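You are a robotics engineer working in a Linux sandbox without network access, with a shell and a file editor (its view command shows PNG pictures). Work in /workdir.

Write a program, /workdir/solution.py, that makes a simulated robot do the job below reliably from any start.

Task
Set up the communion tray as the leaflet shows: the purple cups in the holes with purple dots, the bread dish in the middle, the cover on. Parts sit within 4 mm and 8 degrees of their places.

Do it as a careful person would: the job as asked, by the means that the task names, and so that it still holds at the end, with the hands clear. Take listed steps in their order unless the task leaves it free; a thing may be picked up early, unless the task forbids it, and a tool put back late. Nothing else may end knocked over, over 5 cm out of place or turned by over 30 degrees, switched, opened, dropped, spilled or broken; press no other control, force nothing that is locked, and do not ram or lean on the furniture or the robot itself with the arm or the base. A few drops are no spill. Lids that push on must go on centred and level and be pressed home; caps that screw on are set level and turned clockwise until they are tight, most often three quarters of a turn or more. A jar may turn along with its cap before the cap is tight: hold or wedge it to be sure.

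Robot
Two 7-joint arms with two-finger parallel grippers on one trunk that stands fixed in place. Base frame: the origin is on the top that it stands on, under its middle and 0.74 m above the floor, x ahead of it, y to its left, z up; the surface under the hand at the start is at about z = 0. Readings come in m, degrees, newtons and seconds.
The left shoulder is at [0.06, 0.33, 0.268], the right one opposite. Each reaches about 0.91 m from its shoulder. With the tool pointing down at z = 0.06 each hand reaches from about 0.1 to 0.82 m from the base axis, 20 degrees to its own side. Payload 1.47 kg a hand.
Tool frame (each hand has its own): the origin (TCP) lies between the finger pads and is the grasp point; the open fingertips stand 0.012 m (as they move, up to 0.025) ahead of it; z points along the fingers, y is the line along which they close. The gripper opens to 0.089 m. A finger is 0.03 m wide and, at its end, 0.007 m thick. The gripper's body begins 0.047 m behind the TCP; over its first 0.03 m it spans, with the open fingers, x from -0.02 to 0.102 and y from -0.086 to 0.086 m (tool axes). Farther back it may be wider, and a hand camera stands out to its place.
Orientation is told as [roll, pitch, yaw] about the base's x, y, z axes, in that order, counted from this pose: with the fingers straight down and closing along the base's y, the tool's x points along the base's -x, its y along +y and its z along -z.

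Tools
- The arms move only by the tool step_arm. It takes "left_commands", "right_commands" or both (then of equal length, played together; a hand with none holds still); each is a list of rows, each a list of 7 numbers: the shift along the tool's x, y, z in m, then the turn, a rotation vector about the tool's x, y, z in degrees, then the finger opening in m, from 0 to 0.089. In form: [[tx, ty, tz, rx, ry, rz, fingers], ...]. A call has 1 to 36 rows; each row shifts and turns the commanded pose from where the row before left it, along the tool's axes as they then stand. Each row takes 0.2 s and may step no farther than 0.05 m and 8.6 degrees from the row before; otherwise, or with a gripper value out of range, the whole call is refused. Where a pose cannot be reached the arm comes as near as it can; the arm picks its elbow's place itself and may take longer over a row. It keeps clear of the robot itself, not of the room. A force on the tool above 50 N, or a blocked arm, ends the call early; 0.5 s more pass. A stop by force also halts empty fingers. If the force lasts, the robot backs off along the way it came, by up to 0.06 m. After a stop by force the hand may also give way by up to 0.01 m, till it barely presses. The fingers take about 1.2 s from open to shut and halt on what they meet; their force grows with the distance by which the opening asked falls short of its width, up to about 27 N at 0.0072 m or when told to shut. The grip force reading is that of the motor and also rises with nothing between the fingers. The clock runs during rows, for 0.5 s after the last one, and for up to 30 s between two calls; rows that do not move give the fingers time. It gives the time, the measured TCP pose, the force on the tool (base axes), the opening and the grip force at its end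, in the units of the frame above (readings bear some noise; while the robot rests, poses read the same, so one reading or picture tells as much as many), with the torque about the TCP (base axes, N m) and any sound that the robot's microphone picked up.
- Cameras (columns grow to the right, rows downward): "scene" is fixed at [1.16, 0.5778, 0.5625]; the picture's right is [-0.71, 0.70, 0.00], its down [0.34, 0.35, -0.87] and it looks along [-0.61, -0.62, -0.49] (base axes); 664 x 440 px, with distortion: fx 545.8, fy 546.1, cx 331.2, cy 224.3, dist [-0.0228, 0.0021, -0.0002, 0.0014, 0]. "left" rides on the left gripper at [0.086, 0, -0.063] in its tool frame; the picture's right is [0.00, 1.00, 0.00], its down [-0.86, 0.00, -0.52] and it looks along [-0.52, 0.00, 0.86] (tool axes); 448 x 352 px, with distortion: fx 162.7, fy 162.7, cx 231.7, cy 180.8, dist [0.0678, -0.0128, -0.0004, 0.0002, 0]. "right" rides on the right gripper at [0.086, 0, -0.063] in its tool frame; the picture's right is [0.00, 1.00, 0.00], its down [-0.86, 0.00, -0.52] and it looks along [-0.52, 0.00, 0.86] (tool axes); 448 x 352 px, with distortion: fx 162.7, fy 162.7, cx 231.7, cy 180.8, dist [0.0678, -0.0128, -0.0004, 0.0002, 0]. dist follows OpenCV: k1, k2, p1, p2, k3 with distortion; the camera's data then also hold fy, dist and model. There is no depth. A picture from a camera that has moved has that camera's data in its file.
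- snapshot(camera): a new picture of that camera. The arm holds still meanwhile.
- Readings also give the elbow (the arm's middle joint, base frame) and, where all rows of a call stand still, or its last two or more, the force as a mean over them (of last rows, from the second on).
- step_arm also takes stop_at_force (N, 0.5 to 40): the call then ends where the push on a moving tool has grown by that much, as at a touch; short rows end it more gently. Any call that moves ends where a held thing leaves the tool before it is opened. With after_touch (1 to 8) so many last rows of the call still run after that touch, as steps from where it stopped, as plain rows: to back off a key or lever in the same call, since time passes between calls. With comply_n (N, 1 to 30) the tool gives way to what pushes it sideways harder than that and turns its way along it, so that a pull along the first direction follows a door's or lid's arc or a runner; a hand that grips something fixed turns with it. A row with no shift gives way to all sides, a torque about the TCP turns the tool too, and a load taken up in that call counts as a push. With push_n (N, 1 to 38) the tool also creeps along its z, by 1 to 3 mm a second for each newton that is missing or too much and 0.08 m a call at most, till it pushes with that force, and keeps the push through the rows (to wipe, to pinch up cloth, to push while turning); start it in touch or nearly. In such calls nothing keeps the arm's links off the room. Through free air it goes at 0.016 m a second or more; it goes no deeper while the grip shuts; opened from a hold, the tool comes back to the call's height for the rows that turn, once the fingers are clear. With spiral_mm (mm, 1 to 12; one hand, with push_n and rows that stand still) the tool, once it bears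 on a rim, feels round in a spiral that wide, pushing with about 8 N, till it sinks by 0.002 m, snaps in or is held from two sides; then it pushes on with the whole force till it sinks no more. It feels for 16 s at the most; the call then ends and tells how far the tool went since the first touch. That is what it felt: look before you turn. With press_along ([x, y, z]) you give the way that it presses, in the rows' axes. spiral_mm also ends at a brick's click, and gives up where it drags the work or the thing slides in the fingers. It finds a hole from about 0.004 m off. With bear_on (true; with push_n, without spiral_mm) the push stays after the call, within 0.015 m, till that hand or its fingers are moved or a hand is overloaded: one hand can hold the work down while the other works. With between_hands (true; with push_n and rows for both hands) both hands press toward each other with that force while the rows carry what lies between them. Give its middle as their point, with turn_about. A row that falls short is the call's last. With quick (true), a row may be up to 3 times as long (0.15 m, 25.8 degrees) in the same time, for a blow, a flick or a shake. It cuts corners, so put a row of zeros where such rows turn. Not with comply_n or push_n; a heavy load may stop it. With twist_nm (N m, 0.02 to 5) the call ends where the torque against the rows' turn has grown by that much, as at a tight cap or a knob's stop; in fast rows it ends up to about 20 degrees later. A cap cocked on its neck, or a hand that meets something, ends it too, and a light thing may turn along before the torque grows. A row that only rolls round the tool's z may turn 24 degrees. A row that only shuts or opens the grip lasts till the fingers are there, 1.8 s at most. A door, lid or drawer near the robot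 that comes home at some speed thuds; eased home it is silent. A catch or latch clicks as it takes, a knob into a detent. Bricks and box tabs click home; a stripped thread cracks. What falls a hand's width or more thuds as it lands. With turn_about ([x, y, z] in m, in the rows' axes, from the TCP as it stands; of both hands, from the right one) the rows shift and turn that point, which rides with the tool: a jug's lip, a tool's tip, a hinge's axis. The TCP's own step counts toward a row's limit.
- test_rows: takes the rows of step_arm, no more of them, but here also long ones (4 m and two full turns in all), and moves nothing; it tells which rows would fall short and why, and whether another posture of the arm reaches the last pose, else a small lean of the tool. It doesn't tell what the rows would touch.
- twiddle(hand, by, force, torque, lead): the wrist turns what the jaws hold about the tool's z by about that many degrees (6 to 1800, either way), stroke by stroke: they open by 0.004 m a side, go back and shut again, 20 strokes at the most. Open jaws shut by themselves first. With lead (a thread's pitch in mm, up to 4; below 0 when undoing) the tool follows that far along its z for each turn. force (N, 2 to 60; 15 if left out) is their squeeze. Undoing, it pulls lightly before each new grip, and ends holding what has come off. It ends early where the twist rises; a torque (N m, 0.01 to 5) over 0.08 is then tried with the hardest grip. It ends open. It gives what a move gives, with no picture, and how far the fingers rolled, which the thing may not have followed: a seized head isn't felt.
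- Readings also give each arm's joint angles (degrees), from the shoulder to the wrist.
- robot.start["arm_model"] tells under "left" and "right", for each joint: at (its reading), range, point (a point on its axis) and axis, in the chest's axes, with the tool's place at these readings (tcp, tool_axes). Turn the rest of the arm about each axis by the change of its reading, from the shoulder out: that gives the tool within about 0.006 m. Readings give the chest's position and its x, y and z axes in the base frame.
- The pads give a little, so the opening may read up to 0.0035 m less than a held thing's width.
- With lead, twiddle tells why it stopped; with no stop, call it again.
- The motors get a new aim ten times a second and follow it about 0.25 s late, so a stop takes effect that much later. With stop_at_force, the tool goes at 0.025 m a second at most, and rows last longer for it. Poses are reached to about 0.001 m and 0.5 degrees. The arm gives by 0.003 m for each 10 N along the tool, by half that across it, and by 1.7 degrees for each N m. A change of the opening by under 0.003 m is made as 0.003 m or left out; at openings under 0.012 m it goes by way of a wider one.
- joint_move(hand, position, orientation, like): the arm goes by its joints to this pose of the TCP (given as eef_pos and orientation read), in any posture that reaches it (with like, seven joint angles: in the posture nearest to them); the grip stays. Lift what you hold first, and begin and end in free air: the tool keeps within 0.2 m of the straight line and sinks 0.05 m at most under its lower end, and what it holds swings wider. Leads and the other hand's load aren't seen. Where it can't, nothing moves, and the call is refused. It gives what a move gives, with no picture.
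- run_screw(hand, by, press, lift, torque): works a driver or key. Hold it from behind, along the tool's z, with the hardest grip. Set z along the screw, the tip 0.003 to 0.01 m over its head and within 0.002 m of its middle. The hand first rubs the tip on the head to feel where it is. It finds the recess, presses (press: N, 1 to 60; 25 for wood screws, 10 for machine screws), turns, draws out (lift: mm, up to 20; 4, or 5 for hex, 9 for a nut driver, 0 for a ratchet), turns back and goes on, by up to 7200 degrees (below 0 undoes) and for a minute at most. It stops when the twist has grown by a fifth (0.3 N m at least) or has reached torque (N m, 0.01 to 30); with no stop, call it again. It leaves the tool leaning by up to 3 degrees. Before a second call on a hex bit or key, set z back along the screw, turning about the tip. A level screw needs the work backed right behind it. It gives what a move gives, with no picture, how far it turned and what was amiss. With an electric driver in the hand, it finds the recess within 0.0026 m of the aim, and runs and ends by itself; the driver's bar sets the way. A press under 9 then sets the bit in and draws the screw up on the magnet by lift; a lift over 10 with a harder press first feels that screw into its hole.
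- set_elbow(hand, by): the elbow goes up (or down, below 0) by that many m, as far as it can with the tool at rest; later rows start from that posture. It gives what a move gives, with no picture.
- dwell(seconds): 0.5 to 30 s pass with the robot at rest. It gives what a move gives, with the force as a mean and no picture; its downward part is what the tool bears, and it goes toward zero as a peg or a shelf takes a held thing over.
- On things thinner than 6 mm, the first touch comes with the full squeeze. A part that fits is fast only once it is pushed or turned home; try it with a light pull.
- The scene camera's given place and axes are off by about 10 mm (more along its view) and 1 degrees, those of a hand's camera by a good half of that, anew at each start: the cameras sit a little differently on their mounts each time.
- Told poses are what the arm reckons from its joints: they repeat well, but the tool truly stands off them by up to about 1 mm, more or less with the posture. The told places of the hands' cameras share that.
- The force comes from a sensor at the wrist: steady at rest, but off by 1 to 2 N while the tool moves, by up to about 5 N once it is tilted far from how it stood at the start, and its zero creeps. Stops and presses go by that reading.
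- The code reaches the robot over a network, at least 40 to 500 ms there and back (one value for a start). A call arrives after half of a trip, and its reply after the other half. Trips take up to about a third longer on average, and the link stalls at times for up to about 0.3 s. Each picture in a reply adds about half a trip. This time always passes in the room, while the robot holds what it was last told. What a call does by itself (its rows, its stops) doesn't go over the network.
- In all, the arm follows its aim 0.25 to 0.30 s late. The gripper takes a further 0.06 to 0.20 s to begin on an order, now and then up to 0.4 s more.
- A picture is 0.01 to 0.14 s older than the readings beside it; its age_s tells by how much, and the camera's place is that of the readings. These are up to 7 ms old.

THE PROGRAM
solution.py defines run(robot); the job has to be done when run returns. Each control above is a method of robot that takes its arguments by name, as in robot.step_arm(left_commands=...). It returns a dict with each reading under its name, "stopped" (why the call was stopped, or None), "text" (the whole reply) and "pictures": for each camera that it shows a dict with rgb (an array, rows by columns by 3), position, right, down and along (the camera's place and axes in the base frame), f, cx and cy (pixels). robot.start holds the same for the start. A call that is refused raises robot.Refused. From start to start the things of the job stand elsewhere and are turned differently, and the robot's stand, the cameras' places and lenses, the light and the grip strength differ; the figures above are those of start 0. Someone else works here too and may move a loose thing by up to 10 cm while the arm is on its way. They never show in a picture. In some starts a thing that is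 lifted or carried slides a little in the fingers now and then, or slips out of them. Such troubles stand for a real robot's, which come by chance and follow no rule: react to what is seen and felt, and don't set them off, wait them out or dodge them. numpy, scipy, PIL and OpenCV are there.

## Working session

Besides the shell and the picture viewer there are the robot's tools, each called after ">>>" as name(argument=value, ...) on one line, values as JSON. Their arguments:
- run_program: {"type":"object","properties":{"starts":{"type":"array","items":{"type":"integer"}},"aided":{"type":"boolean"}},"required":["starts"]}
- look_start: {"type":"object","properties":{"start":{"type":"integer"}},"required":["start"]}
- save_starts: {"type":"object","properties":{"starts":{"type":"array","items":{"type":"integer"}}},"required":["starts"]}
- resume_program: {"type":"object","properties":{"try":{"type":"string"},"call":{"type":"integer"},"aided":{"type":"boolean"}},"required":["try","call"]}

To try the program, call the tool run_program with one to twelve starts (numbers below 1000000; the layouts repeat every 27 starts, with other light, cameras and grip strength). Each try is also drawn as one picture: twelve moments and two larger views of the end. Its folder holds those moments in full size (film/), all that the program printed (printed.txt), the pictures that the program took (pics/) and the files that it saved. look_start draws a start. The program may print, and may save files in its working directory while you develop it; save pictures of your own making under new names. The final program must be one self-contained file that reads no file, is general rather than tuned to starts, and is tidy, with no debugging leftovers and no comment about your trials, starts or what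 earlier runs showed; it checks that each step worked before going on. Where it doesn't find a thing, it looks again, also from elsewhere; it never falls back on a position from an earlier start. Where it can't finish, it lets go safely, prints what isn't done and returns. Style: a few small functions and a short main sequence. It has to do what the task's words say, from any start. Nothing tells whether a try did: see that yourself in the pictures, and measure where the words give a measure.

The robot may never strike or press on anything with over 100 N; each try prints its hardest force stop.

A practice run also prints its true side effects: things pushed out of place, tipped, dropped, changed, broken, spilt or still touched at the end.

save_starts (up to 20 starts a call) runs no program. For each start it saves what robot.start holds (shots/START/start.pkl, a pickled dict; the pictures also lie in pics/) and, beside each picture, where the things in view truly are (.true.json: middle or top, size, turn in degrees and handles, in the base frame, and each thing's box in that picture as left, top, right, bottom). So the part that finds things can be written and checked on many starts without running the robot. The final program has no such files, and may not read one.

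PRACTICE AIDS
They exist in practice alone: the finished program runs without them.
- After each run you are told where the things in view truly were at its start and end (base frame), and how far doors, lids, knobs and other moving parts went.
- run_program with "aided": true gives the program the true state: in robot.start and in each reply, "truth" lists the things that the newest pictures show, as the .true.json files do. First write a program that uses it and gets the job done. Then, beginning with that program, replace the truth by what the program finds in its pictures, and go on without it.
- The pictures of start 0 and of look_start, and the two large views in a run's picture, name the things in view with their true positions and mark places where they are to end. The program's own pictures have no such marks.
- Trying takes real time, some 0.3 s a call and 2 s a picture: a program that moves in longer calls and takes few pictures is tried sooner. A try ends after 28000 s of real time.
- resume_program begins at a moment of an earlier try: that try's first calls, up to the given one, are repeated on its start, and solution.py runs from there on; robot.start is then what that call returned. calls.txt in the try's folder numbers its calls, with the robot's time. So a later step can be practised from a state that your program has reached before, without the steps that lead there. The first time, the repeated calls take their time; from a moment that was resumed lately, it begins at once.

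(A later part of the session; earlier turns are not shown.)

View /workdir/v/a.png

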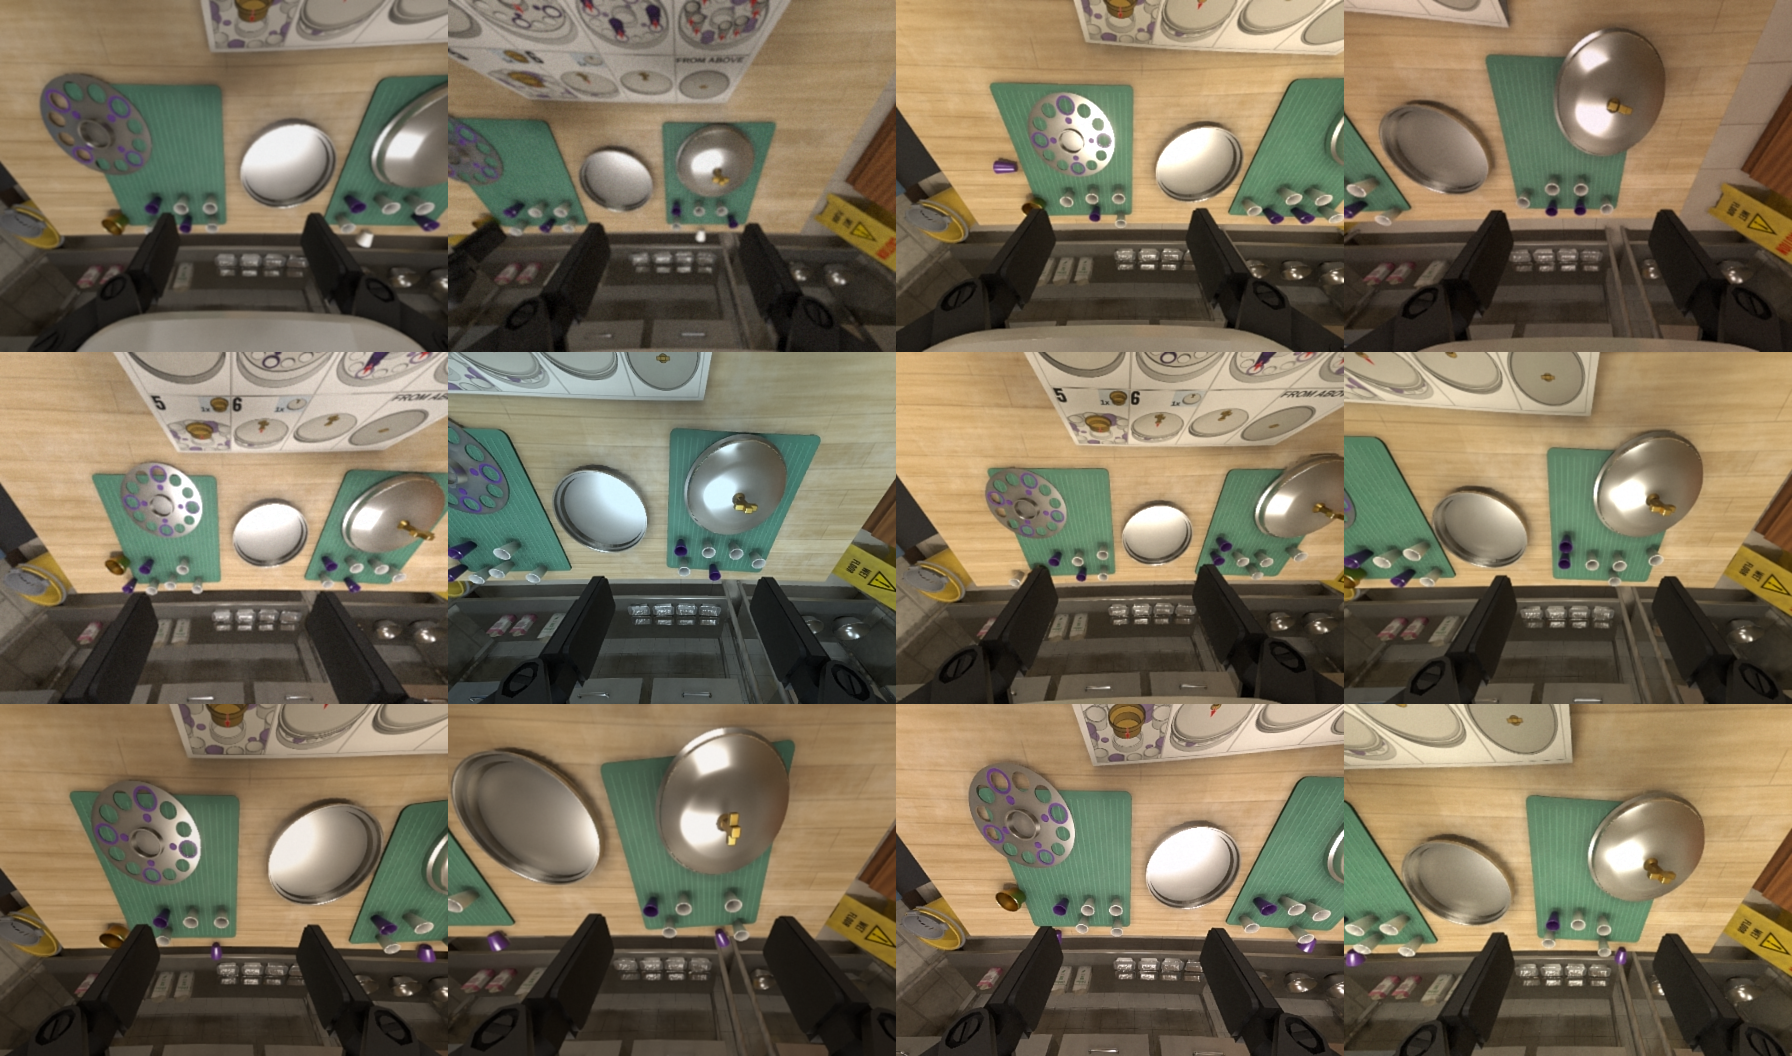

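```bash
cd /workdir; python3 -c "
import numpy as np,pickle
from scipy.spatial.transform import Rotation as Ro
np.set_printoptions(precision=4,suppress=True,linewidth=200)
R0=np.diag([-1,1,-1.])
for i in range(20):
    s=pickle.load(open(f'shots/{i}/start.pkl','rb'))
    out=[]
    for h in ['left','right']:
        R=Ro.from_euler('xyz',s[h+'_orientation'],degrees=True).as_matrix()@R0
        p=s['pictures'][h]
        a=R.T@p['along']
        out+=[R.T@(p['position']-s[h+'_eef_pos']),round(np.degrees(np.arctan2(-a[0],a[2])),1),(R.T@p['right']).round(3)]
    print(i,*out)
"
cat > solution.py <<'EOF'
import numpy as np, pickle, time
from scipy.spatial.transform import Rotation as Ro
R0=np.diag([-1,1,-1.])
LOG=[]
def rot(yaw=0,pitch=0): return Ro.from_euler('xyz',[0,pitch,yaw],degrees=True).as_matrix()@R0
class B:
    def __init__(s,robot):
        s.r=robot; s.st=robot.start; s.truth=robot.start.get('truth')
    def pose(s,h):
        return np.array(s.st[h+'_eef_pos']),Ro.from_euler('xyz',s.st[h+'_orientation'],degrees=True).as_matrix()@R0
    def take(s,r,tag):
        s.st=r
        print(tag,'clock',r['clock'],'pics',list(r.get('pictures',{})),r['stopped'],time.time()%1000)
        LOG.append((tag,r))
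    def move(s,h,p,R,g,**k):
        p0,Rc=s.pose(h); p=np.array(p)
        rv=Ro.from_matrix(Rc.T@R).as_rotvec()
        n=int(max(1,np.ceil(np.linalg.norm(p-p0)/0.04),np.ceil(np.degrees(np.linalg.norm(rv))/8)))
        rows=[]
        for i in range(n):
            rows.append([*(Rc.T@(p-p0)/n),*np.degrees(rv/n),g]); Rc=Rc@Ro.from_rotvec(rv/n).as_matrix()
        rows=[[float(v) for v in r] for r in rows]
        s.take(s.r.step_arm(**{h+'_commands':rows},**k),'move')
        print('   err',(s.pose(h)[0]-p).round(4),np.degrees(Ro.from_matrix(s.pose(h)[1].T@R).as_rotvec()).round(2),s.st[h+'_joint angles'])
    def snap(s,c):
        r=s.r.snapshot(camera=c); 
        print('snap',list(r.keys()))
        LOG.append(('snap',r))
def run(robot):
    b=B(robot)
    print([m for m in dir(robot) if not m.startswith('_')])
    print(b.truth)
    T={}
    for o in (b.truth if isinstance(b.truth,list) else b.truth['things']): T.setdefault(o['name'],[]).append(np.array(o['centre']))
    ins=T['cup insert'][0]; tr=T['communion tray'][0]; cv=T['tray cover'][0]; di=T['bread dish'][0]
    b.move('right',[ins[0]+.02,ins[1],0.15],rot(),0.089)
    print(b.st['text'])
    b.snap('right')
    b.move('right',[ins[0]+.02,ins[1],0.08],rot(),0.089)
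    b.move('right',[0.66,-0.3,0.1],rot(),0.05)
    b.move('right',[0.66,-0.3,0.1],rot(),0.05)
    b.move('right',[di[0],di[1],0.1],rot(),0.07)
    b.move('right',[tr[0]+.02,tr[1],0.1],rot(),0.032)
    b.move('right',[tr[0]+.02,tr[1],0.1],rot(60),0.0)
    b.move('right',[0.5,-0.3,0.2],rot(),0.089)
    b.move('left',[cv[0]+.02,cv[1],0.17],rot(),0.089)
    b.move('left',[0.7,0.22,0.12],rot(),0.05)
    pickle.dump(LOG,open('log.pkl','wb'))
EOF
```

```text
0 [ 0.086   0.0001 -0.0637] 31.1 [0.    1.    0.002] [ 0.0865 -0.0003 -0.0629] 31.1 [-0.001  1.     0.001]
1 [ 0.0862 -0.0001 -0.0637] 31.1 [0.001 1.    0.001] [ 0.0854  0.0005 -0.0629] 31.1 [0.    1.    0.001]
2 [ 0.0862  0.0002 -0.0637] 31.1 [ 0.     1.    -0.001] [ 0.0859 -0.0002 -0.0627] 31.2 [ 0.001  1.    -0.   ]
3 [ 0.0862  0.0004 -0.0638] 31.0 [0.001 1.    0.001] [ 0.0863 -0.0007 -0.063 ] 31.0 [0.001 1.    0.001]
4 [ 0.0864 -0.0002 -0.0637] 31.2 [0.001 1.    0.001] [ 0.0855 -0.0003 -0.0629] 31.1 [0. 1. 0.]
5 [ 0.0864 -0.0001 -0.0639] 31.2 [-0.     1.    -0.001] [ 0.0857  0.0005 -0.0631] 31.1 [-0.     1.     0.001]
6 [ 0.0864  0.0003 -0.0638] 31.1 [-0.  1.  0.] [ 0.0868 -0.0006 -0.0628] 31.1 [-0.  1. -0.]
7 [ 0.0859  0.0003 -0.0638] 31.1 [-0.001  1.     0.002] [ 0.0871 -0.0003 -0.0626] 31.1 [0.    1.    0.002]
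8 [ 0.0863  0.     -0.0637] 31.1 [0.    1.    0.001] [ 0.0854 -0.0004 -0.0629] 31.1 [0.001 1.    0.001]
9 [ 0.086  -0.0001 -0.0641] 31.1 [ 0.001  1.    -0.   ] [ 0.0871 -0.0001 -0.0627] 31.1 [0.002 1.    0.   ]
10 [ 0.0862 -0.0005 -0.0638] 31.1 [ 0.001  1.    -0.   ] [ 0.0858  0.0004 -0.0628] 31.1 [ 0.  1. -0.]
11 [ 0.0862  0.0001 -0.0635] 31.1 [0. 1. 0.] [ 0.086   0.0004 -0.0628] 31.2 [0.001 1.    0.   ]
12 [ 0.0863 -0.0002 -0.0634] 31.2 [-0.001  1.     0.   ] [ 0.0866  0.0004 -0.0633] 31.1 [-0.002  1.     0.001]
13 [ 0.0862 -0.0001 -0.0636] 31.0 [ 0.001  1.    -0.   ] [ 0.0865  0.0006 -0.063 ] 31.0 [0.001 1.    0.   ]
14 [ 0.0859 -0.0003 -0.0636] 31.2 [-0.001  1.     0.   ] [ 0.0871  0.0007 -0.0628] 31.1 [-0.002  1.    -0.   ]
15 [ 0.0863 -0.     -0.0637] 31.1 [-0.001  1.    -0.   ] [ 0.0866  0.0009 -0.0622] 31.1 [0. 1. 0.]
16 [ 0.0865  0.0004 -0.0638] 31.1 [-0.001  1.     0.001] [ 0.0859 -0.0004 -0.0632] 31.1 [-0.  1. -0.]
17 [ 0.086   0.0002 -0.064 ] 31.1 [0.002 1.    0.002] [ 0.0868 -0.0002 -0.063 ] 31.2 [0.002 1.    0.001]
18 [ 0.0865 -0.0001 -0.064 ] 31.1 [-0.001  1.    -0.   ] [ 0.0855 -0.0004 -0.0629] 31.1 [-0.  1.  0.]
19 [ 0.0862 -0.0001 -0.0636] 31.2 [ 0.002  1.    -0.001] [ 0.0866  0.0004 -0.0631] 31.2 [ 0.001  1.    -0.001]
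```

>>> run_program(starts=[0], aided=true)

```text
start 0: the program ran to its end; ended at 22 s after 11 calls; force stops 0; side effects: none; picture: runs/004_start0/film.png
truly, at the start (base frame, m): communion tray middle [0.52, -0.025, 0.014], turned 172.0 degrees; cup insert middle [0.442, -0.394, 0.015], turned -49.0 degrees; communion cup middle [0.668, -0.259, 0.025], turned 90.0 degrees; communion cup middle [0.668, -0.192, 0.025], turned 90.0 degrees; communion cup middle [0.677, -0.345, 0.025], turned 89.0 degrees; communion cup middle [0.604, -0.325, 0.025], turned 90.0 degrees; communion cup middle [0.604, -0.192, 0.025], turned 90.0 degrees; communion cup middle [0.604, -0.259, 0.025], turned 90.0 degrees; communion cup middle [0.654, 0.314, 0.025], turned -92.0 degrees; communion cup middle [0.665, 0.138, 0.025], turned 90.0 degrees; communion cup middle [0.731, 0.223, 0.012], turned 84.0 degrees; communion cup middle [0.601, 0.138, 0.025], turned 90.0 degrees; communion cup middle [0.601, 0.205, 0.025], turned 90.0 degrees; communion cup middle [0.601, 0.271, 0.025], turned 90.0 degrees; bread dish middle [0.669, -0.439, 0.02], turned -75.0 degrees; tray cover middle [0.462, 0.238, 0.058], turned 90.0 degrees
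truly, at the end (base frame, m): communion tray middle [0.52, -0.025, 0.014], turned 172.0 degrees; cup insert middle [0.442, -0.394, 0.015], turned -49.0 degrees; communion cup middle [0.668, -0.259, 0.025], turned 90.0 degrees; communion cup middle [0.668, -0.192, 0.025], turned 90.0 degrees; communion cup middle [0.677, -0.345, 0.025], turned 89.0 degrees; communion cup middle [0.604, -0.325, 0.025], turned 90.0 degrees; communion cup middle [0.604, -0.192, 0.025], turned 90.0 degrees; communion cup middle [0.604, -0.259, 0.025], turned 90.0 degrees; communion cup middle [0.654, 0.314, 0.025], turned -92.0 degrees; communion cup middle [0.665, 0.138, 0.025], turned 90.0 degrees; communion cup middle [0.731, 0.223, 0.012], turned 84.0 degrees; communion cup middle [0.601, 0.138, 0.025], turned 90.0 degrees; communion cup middle [0.601, 0.205, 0.025], turned 90.0 degrees; communion cup middle [0.601, 0.271, 0.025], turned 90.0 degrees; bread dish middle [0.669, -0.439, 0.02], turned -75.0 degrees; tray cover middle [0.462, 0.238, 0.058], turned 90.0 degrees
 'size': [0.056, 0.056, 0.032], 'yaw': -75.0, 'tilt': 12, 'foot_top_z': [-0.003, 0.042]}, {'name': 'tray cover', 'centre': [0.462, 0.238, 0.058], 'size': [0.205, 0.205, 0.104], 'yaw': 90.0, 'tilt': 0, 'foot_top_z': [0.006, 0.11]}]
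move clock 2.2 pics [] None 21.421035766601562
   err [-0.0006  0.0007 -0.0007] [ 0.1 -0.1  0.1] [59.6, -14.8, -67.1, 136.7, -17.6, 50.7, -175.5]
clock: 2.2
left_eef_pos: [0.3659, 0.1421, 0.3432]
left_orientation: [0.0, -0.1, 0.1]
left_ft_force: [0.0, 0.0, 0.0]
left_torque: [0.0, 0.0, 0.0]
left_finger_gap: 0.0888
left_finger_force: 0.1
left_joint angles: [61.3, -25.7, -23.1, 120.5, -9.9, 83.4, -138.5]
left_elbow: [0.0379, 0.4131, 0.5531]
right_eef_pos: [0.4614, -0.3933, 0.1493]
right_orientation: [0.1, 0.1, 0.1]
right_ft_force: [-0.4, -0.4, -0.1]
right_torque: [0.07, -0.06, 0.0]
right_finger_gap: 0.0888
right_finger_force: 0.1
right_joint angles: [59.6, -14.8, -67.1, 136.7, -17.6, 50.7, -175.5]
right_elbow: [0.0739, -0.402, 0.556]
right joints allow a turn about the tool's z of: [360.0, -30.0]
chest position: [0.0001, 0.0, 0.2681]
chest axes: [[1.0, 0.0, 0.0], [0.0, 1.0, 0.0], [0.0, 0.0, 1.0]]
snap ['stopped', 'text', 'taken', 'truth', 'pictures']
move clock 3.3 pics [] None 22.537041425704956
   err [ 0.0007 -0.0008  0.0005] [ 0.1 -0.1 -0. ] [92.5, -15.1, -102.4, 139.9, -23.5, 39.3, -171.8]
move clock 5.9 pics [] None 23.74517560005188
   err [-0.0004 -0.0012  0.0006] [-0.1  0.3 -0. ] [142.9, -45.8, -127.1, 91.7, -40.2, 62.9, -153.6]
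move clock 7.5 pics [] None 24.748739004135132
   err [-0.0001  0.0011 -0.0005] [-0.1  0.2 -0. ] [143.2, -46.1, -127.2, 91.5, -40.3, 62.9, -153.3]
move clock 8.9 pics [] None 25.492862939834595
   err [0.0003 0.0005 0.001 ] [ 0.4 -0.1  0.1] [133.8, -48.5, -129.4, 85.3, -39.2, 65.2, -168.4]
move clock 12.6 pics [] None 27.210580110549927
   err [ 0.0026 -0.001  -0.0035] [-0.5 -0.1 -0.2] [166.8, -43.2, -123.4, 99.5, -41.2, 61.0, -121.9]
move clock 15.6 pics [] None 28.94419765472412
   err [-0.0008  0.0002  0.0005] [ 0.1  0.  -0.1] [157.9, -57.3, -105.9, 98.6, -58.2, 72.0, -173.2]
move clock 18.0 pics [] None 30.220947265625
   err [-0.0005  0.0003 -0.0004] [-0.1  0.   0. ] [96.6, -42.0, -78.6, 122.9, -43.4, 73.0, -142.7]
move clock 19.9 pics [] None 31.453482151031494
   err [-0.0002  0.0008  0.    ] [0.  0.  0.1] [56.3, -4.3, -43.6, 130.5, -3.8, 52.7, -164.7]
move clock 21.7 pics [] None 32.37457227706909
   err [ 0.001  -0.0013  0.    ] [ 0.1 -0.1  0.1] [18.4, 42.4, -12.6, 74.8, 9.4, 63.9, -175.0]
```

```bash
cd /workdir; ls runs/004_start0 runs/004_start0/*/; cat runs/004_start0/calls.txt; head -c 600 runs/004_start0/printed.txt
python3 - <<'EOF'
s=open('solution.py').read()
i=s.index("    b.move('right',[ins[0]+.02,ins[1],0.15]")
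s=s[:i]+'''    def go(h,p,R,g,sc=False):
        b.move(h,p,R,g); b.move(h,p,R,g); b.snap(h)
        if sc: b.snap('scene')
    go('right',[ins[0]+.02,ins[1],0.15],rot(-10),0.089)
    go('right',[ins[0]+.02,ins[1],0.08],rot(-10),0.089)
    go('right',[0.66,-0.3,0.1],rot(),0.05)
    go('right',[di[0],di[1],0.08],rot(-20),0.07)
    go('right',[tr[0]+.02,tr[1],0.1],rot(),0.032)
    go('right',[tr[0],tr[1],0.1],rot(-90),0.0,True)
    go('right',[tr[0],tr[1],0.1],rot(-180),0.0,True)
    go('right',[0.6,-0.3,0.15],rot(-180),0.089)
    b.move('left',[cv[0]+.02,cv[1],0.25],rot(),0.089)
    go('left',[cv[0]+.02,cv[1],0.16],rot(),0.089,True)
    go('left',[0.72,0.22,0.15],rot(20),0.05)
    go('left',[0.72,0.22,0.08],rot(20),0.05)
    go('left',[0.7,0.22,0.12],rot(170),0.05)
    pickle.dump(LOG,open('log.pkl','wb'))
'''
s=s.replace("    print(b.truth)\n","")
open('solution.py','w').write(s)
EOF
```

```text
runs/004_start0:
calls.txt
film
film.png
log.pkl
pics
printed.txt
solution.py

runs/004_start0/film/:
00_0s.png
01_0s.png
02_6s.png
03_6s.png
04_6s.png
05_13s.png
06_13s.png
07_18s.png
08_18s.png
09_18s.png
10_22s.png
11_22s.png

runs/004_start0/pics/:
000_left.json
000_left.png
000_right.json
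000_right.png
000_scene.json
000_scene.png
002_right.json
002_right.png
1 2.2 s step_arm
2 2.2 s snapshot
3 3.3 s step_arm
4 5.9 s step_arm
5 7.5 s step_arm
6 8.9 s step_arm
7 12.6 s step_arm
8 15.6 s step_arm
9 18.0 s step_arm
10 19.9 s step_arm
11 21.7 s step_arm
['Refused', 'start']
[{'name': 'communion tray', 'centre': [0.52, -0.025, 0.014], 'size': [0.195, 0.195, 0.028], 'yaw': 172.0, 'tilt': 0, 'foot_top_z': [0.0, 0.028]}, {'name': 'cup insert', 'centre': [0.442, -0.394, 0.015], 'size': [0.186, 0.186, 0.019], 'yaw': -49.0, 'tilt': 0, 'foot_top_z': [0.006, 0.025]}, {'name': 'communion cup', 'centre': [0.668, -0.259, 0.025], 'size': [0.032, 0.032, 0.038], 'yaw': 90.0, 'tilt': 0, 'foot_top_z': [0.006, 0.044]}, {'name': 'communion cup', 'centre': [0.668, -0.192, 0.025], 'size': [0.032, 0.032, 0.038], 'yaw': 90.0, 'tilt': 0, 'foot_top_z': [0.006, 0.044]
```

>>> run_program(starts=[0], aided=true)

```text
start 0: the program ran to its end; ended at 39 s after 40 calls; force stops 0; side effects: none; picture: runs/005_start0/film.png
truly, at the start (base frame, m): communion tray middle [0.52, -0.025, 0.014], turned 172.0 degrees; cup insert middle [0.442, -0.394, 0.015], turned -49.0 degrees; communion cup middle [0.668, -0.259, 0.025], turned 90.0 degrees; communion cup middle [0.668, -0.192, 0.025], turned 90.0 degrees; communion cup middle [0.677, -0.345, 0.025], turned 89.0 degrees; communion cup middle [0.604, -0.325, 0.025], turned 90.0 degrees; communion cup middle [0.604, -0.192, 0.025], turned 90.0 degrees; communion cup middle [0.604, -0.259, 0.025], turned 90.0 degrees; communion cup middle [0.654, 0.314, 0.025], turned -92.0 degrees; communion cup middle [0.665, 0.138, 0.025], turned 90.0 degrees; communion cup middle [0.731, 0.223, 0.012], turned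 84.0 degrees; communion cup middle [0.601, 0.138, 0.025], turned 90.0 degrees; communion cup middle [0.601, 0.205, 0.025], turned 90.0 degrees; communion cup middle [0.601, 0.271, 0.025], turned 90.0 degrees; bread dish middle [0.669, -0.439, 0.02], turned -75.0 degrees; tray cover middle [0.462, 0.238, 0.058], turned 90.0 degrees
truly, at the end (base frame, m): communion tray middle [0.52, -0.025, 0.014], turned 172.0 degrees; cup insert middle [0.442, -0.394, 0.015], turned -49.0 degrees; communion cup middle [0.668, -0.259, 0.025], turned 90.0 degrees; communion cup middle [0.668, -0.192, 0.025], turned 90.0 degrees; communion cup middle [0.677, -0.345, 0.025], turned 89.0 degrees; communion cup middle [0.604, -0.325, 0.025], turned 90.0 degrees; communion cup middle [0.604, -0.192, 0.025], turned 90.0 degrees; communion cup middle [0.604, -0.259, 0.025], turned 90.0 degrees; communion cup middle [0.654, 0.314, 0.025], turned -92.0 degrees; communion cup middle [0.665, 0.138, 0.025], turned 90.0 degrees; communion cup middle [0.731, 0.223, 0.012], turned 84.0 degrees; communion cup middle [0.601, 0.138, 0.025], turned 90.0 degrees; communion cup middle [0.601, 0.205, 0.025], turned 90.0 degrees; communion cup middle [0.601, 0.271, 0.025], turned 90.0 degrees; bread dish middle [0.669, -0.439, 0.02], turned -75.0 degrees; tray cover middle [0.462, 0.238, 0.058], turned 90.0 degrees
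rr [-0.0005 -0.0009 -0.0002] [-0.1 -0.1  0.1] [165.1, -38.9, -122.8, 105.3, -38.4, 57.7, -31.7]
snap ['stopped', 'text', 'taken', 'truth', 'pictures']
snap ['stopped', 'text', 'taken', 'truth', 'pictures']
move clock 21.1 pics [] None 86.17074513435364
   err [ 0.0003  0.0009 -0.0001] [ 0.  -0.1 -0. ] [165.5, -39.0, -123.0, 105.0, -38.6, 57.8, 58.6]
move clock 21.9 pics [] None 86.62404322624207
   err [-0.0001  0.      0.0001] [-0.1 -0.1 -0.1] [165.3, -38.8, -123.0, 105.2, -38.6, 57.6, 58.7]
snap ['stopped', 'text', 'taken', 'truth', 'pictures']
snap ['stopped', 'text', 'taken', 'truth', 'pictures']
move clock 24.4 pics [] None 88.95484280586243
   err [ 0.0009 -0.0008 -0.0002] [-0.1 -0.1 -0.1] [130.6, -33.1, -118.0, 105.5, -33.1, 61.8, 25.3]
move clock 25.2 pics [] None 89.35161232948303
   err [0.     0.0008 0.0005] [0.1 0.2 0. ] [130.8, -33.1, -117.9, 105.3, -33.0, 62.4, 25.4]
snap ['stopped', 'text', 'taken', 'truth', 'pictures']
move clock 26.9 pics [] None 90.54311847686768
   err [-0.0001  0.0008 -0.0004] [-0.  -0.1  0.1] [56.6, -10.8, -41.7, 121.8, -7.8, 66.5, -161.3]
move clock 28.1 pics [] None 91.10533142089844
   err [-0.0001 -0.0003 -0.0001] [ 0.1 -0.   0.1] [55.9, -3.0, -43.2, 131.3, -2.7, 50.9, -165.4]
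move clock 28.9 pics [] None 91.80549430847168
   err [-0.0002 -0.0005  0.    ] [0.  0.1 0.1] [55.9, -3.1, -43.2, 131.4, -2.8, 50.8, -165.4]
snap ['stopped', 'text', 'taken', 'truth', 'pictures']
snap ['stopped', 'text', 'taken', 'truth', 'pictures']
move clock 30.9 pics [] None 93.73999691009521
   err [ 0.001  -0.0011  0.0002] [-0.1 -0.3 -0.3] [29.9, 51.0, -37.1, 62.3, 29.1, 75.4, -164.0]
move clock 31.7 pics [] None 94.13351345062256
   err [-0.0004 -0.0006  0.0001] [0.  0.2 0.1] [30.7, 50.3, -37.4, 63.8, 28.9, 74.3, -163.6]
snap ['stopped', 'text', 'taken', 'truth', 'pictures']
move clock 32.8 pics [] None 95.16125321388245
   err [-0.0001  0.0001  0.    ] [0.  0.2 0.1] [30.4, 53.9, -34.4, 68.9, 30.0, 65.7, -164.7]
move clock 33.6 pics [] None 95.5271942615509
   err [ 0.0003  0.0001 -0.0001] [-0.1 -0.2 -0.3] [29.9, 54.2, -34.1, 68.1, 30.0, 66.2, -165.2]
snap ['stopped', 'text', 'taken', 'truth', 'pictures']
move clock 38.1 pics [] None 98.53079915046692
   err [-0.0005  0.      0.0002] [-0.1 -0.2  0. ] [44.9, 57.1, -59.3, 73.3, 48.4, 75.0, -23.6]
move clock 38.9 pics [] None 99.27464294433594
   err [-0.0006  0.0002 -0.0002] [0.1 0.5 0.4] [44.1, 57.5, -59.0, 72.1, 48.2, 76.1, -22.8]
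snap ['stopped', 'text', 'taken', 'truth', 'pictures']
```

```bash
cd /workdir; ls runs/005_start0/pics; python3 -c "
import cv2,numpy as np,glob
fs=[f for f in sorted(glob.glob('runs/005_start0/pics/*.png')) if 'scene' not in f and '/000' not in f]
ims=[cv2.resize(cv2.imread(f),None,fx=2,fy=2,interpolation=cv2.INTER_CUBIC) for f in fs]
print(len(ims))
for g in range(3):
    a=ims[g*4:g*4+4]
    cv2.imwrite(f'v/m{g}.png',np.vstack([np.hstack(a[:2]),np.hstack(a[2:])]))
"
```

```text
000_left.json
000_left.png
000_right.json
000_right.png
000_scene.json
000_scene.png
003_right.json
003_right.png
007_right.json
007_right.png
010_right.json
010_right.png
013_right.json
013_right.png
017_right.json
017_right.png
021_right.json
021_right.png
022_scene.json
022_scene.png
025_right.json
025_right.png
026_scene.json
026_scene.png
029_right.json
029_right.png
034_left.json
034_left.png
035_scene.json
035_scene.png
038_left.json
038_left.png
041_left.json
041_left.png
045_left.json
045_left.png
12
```

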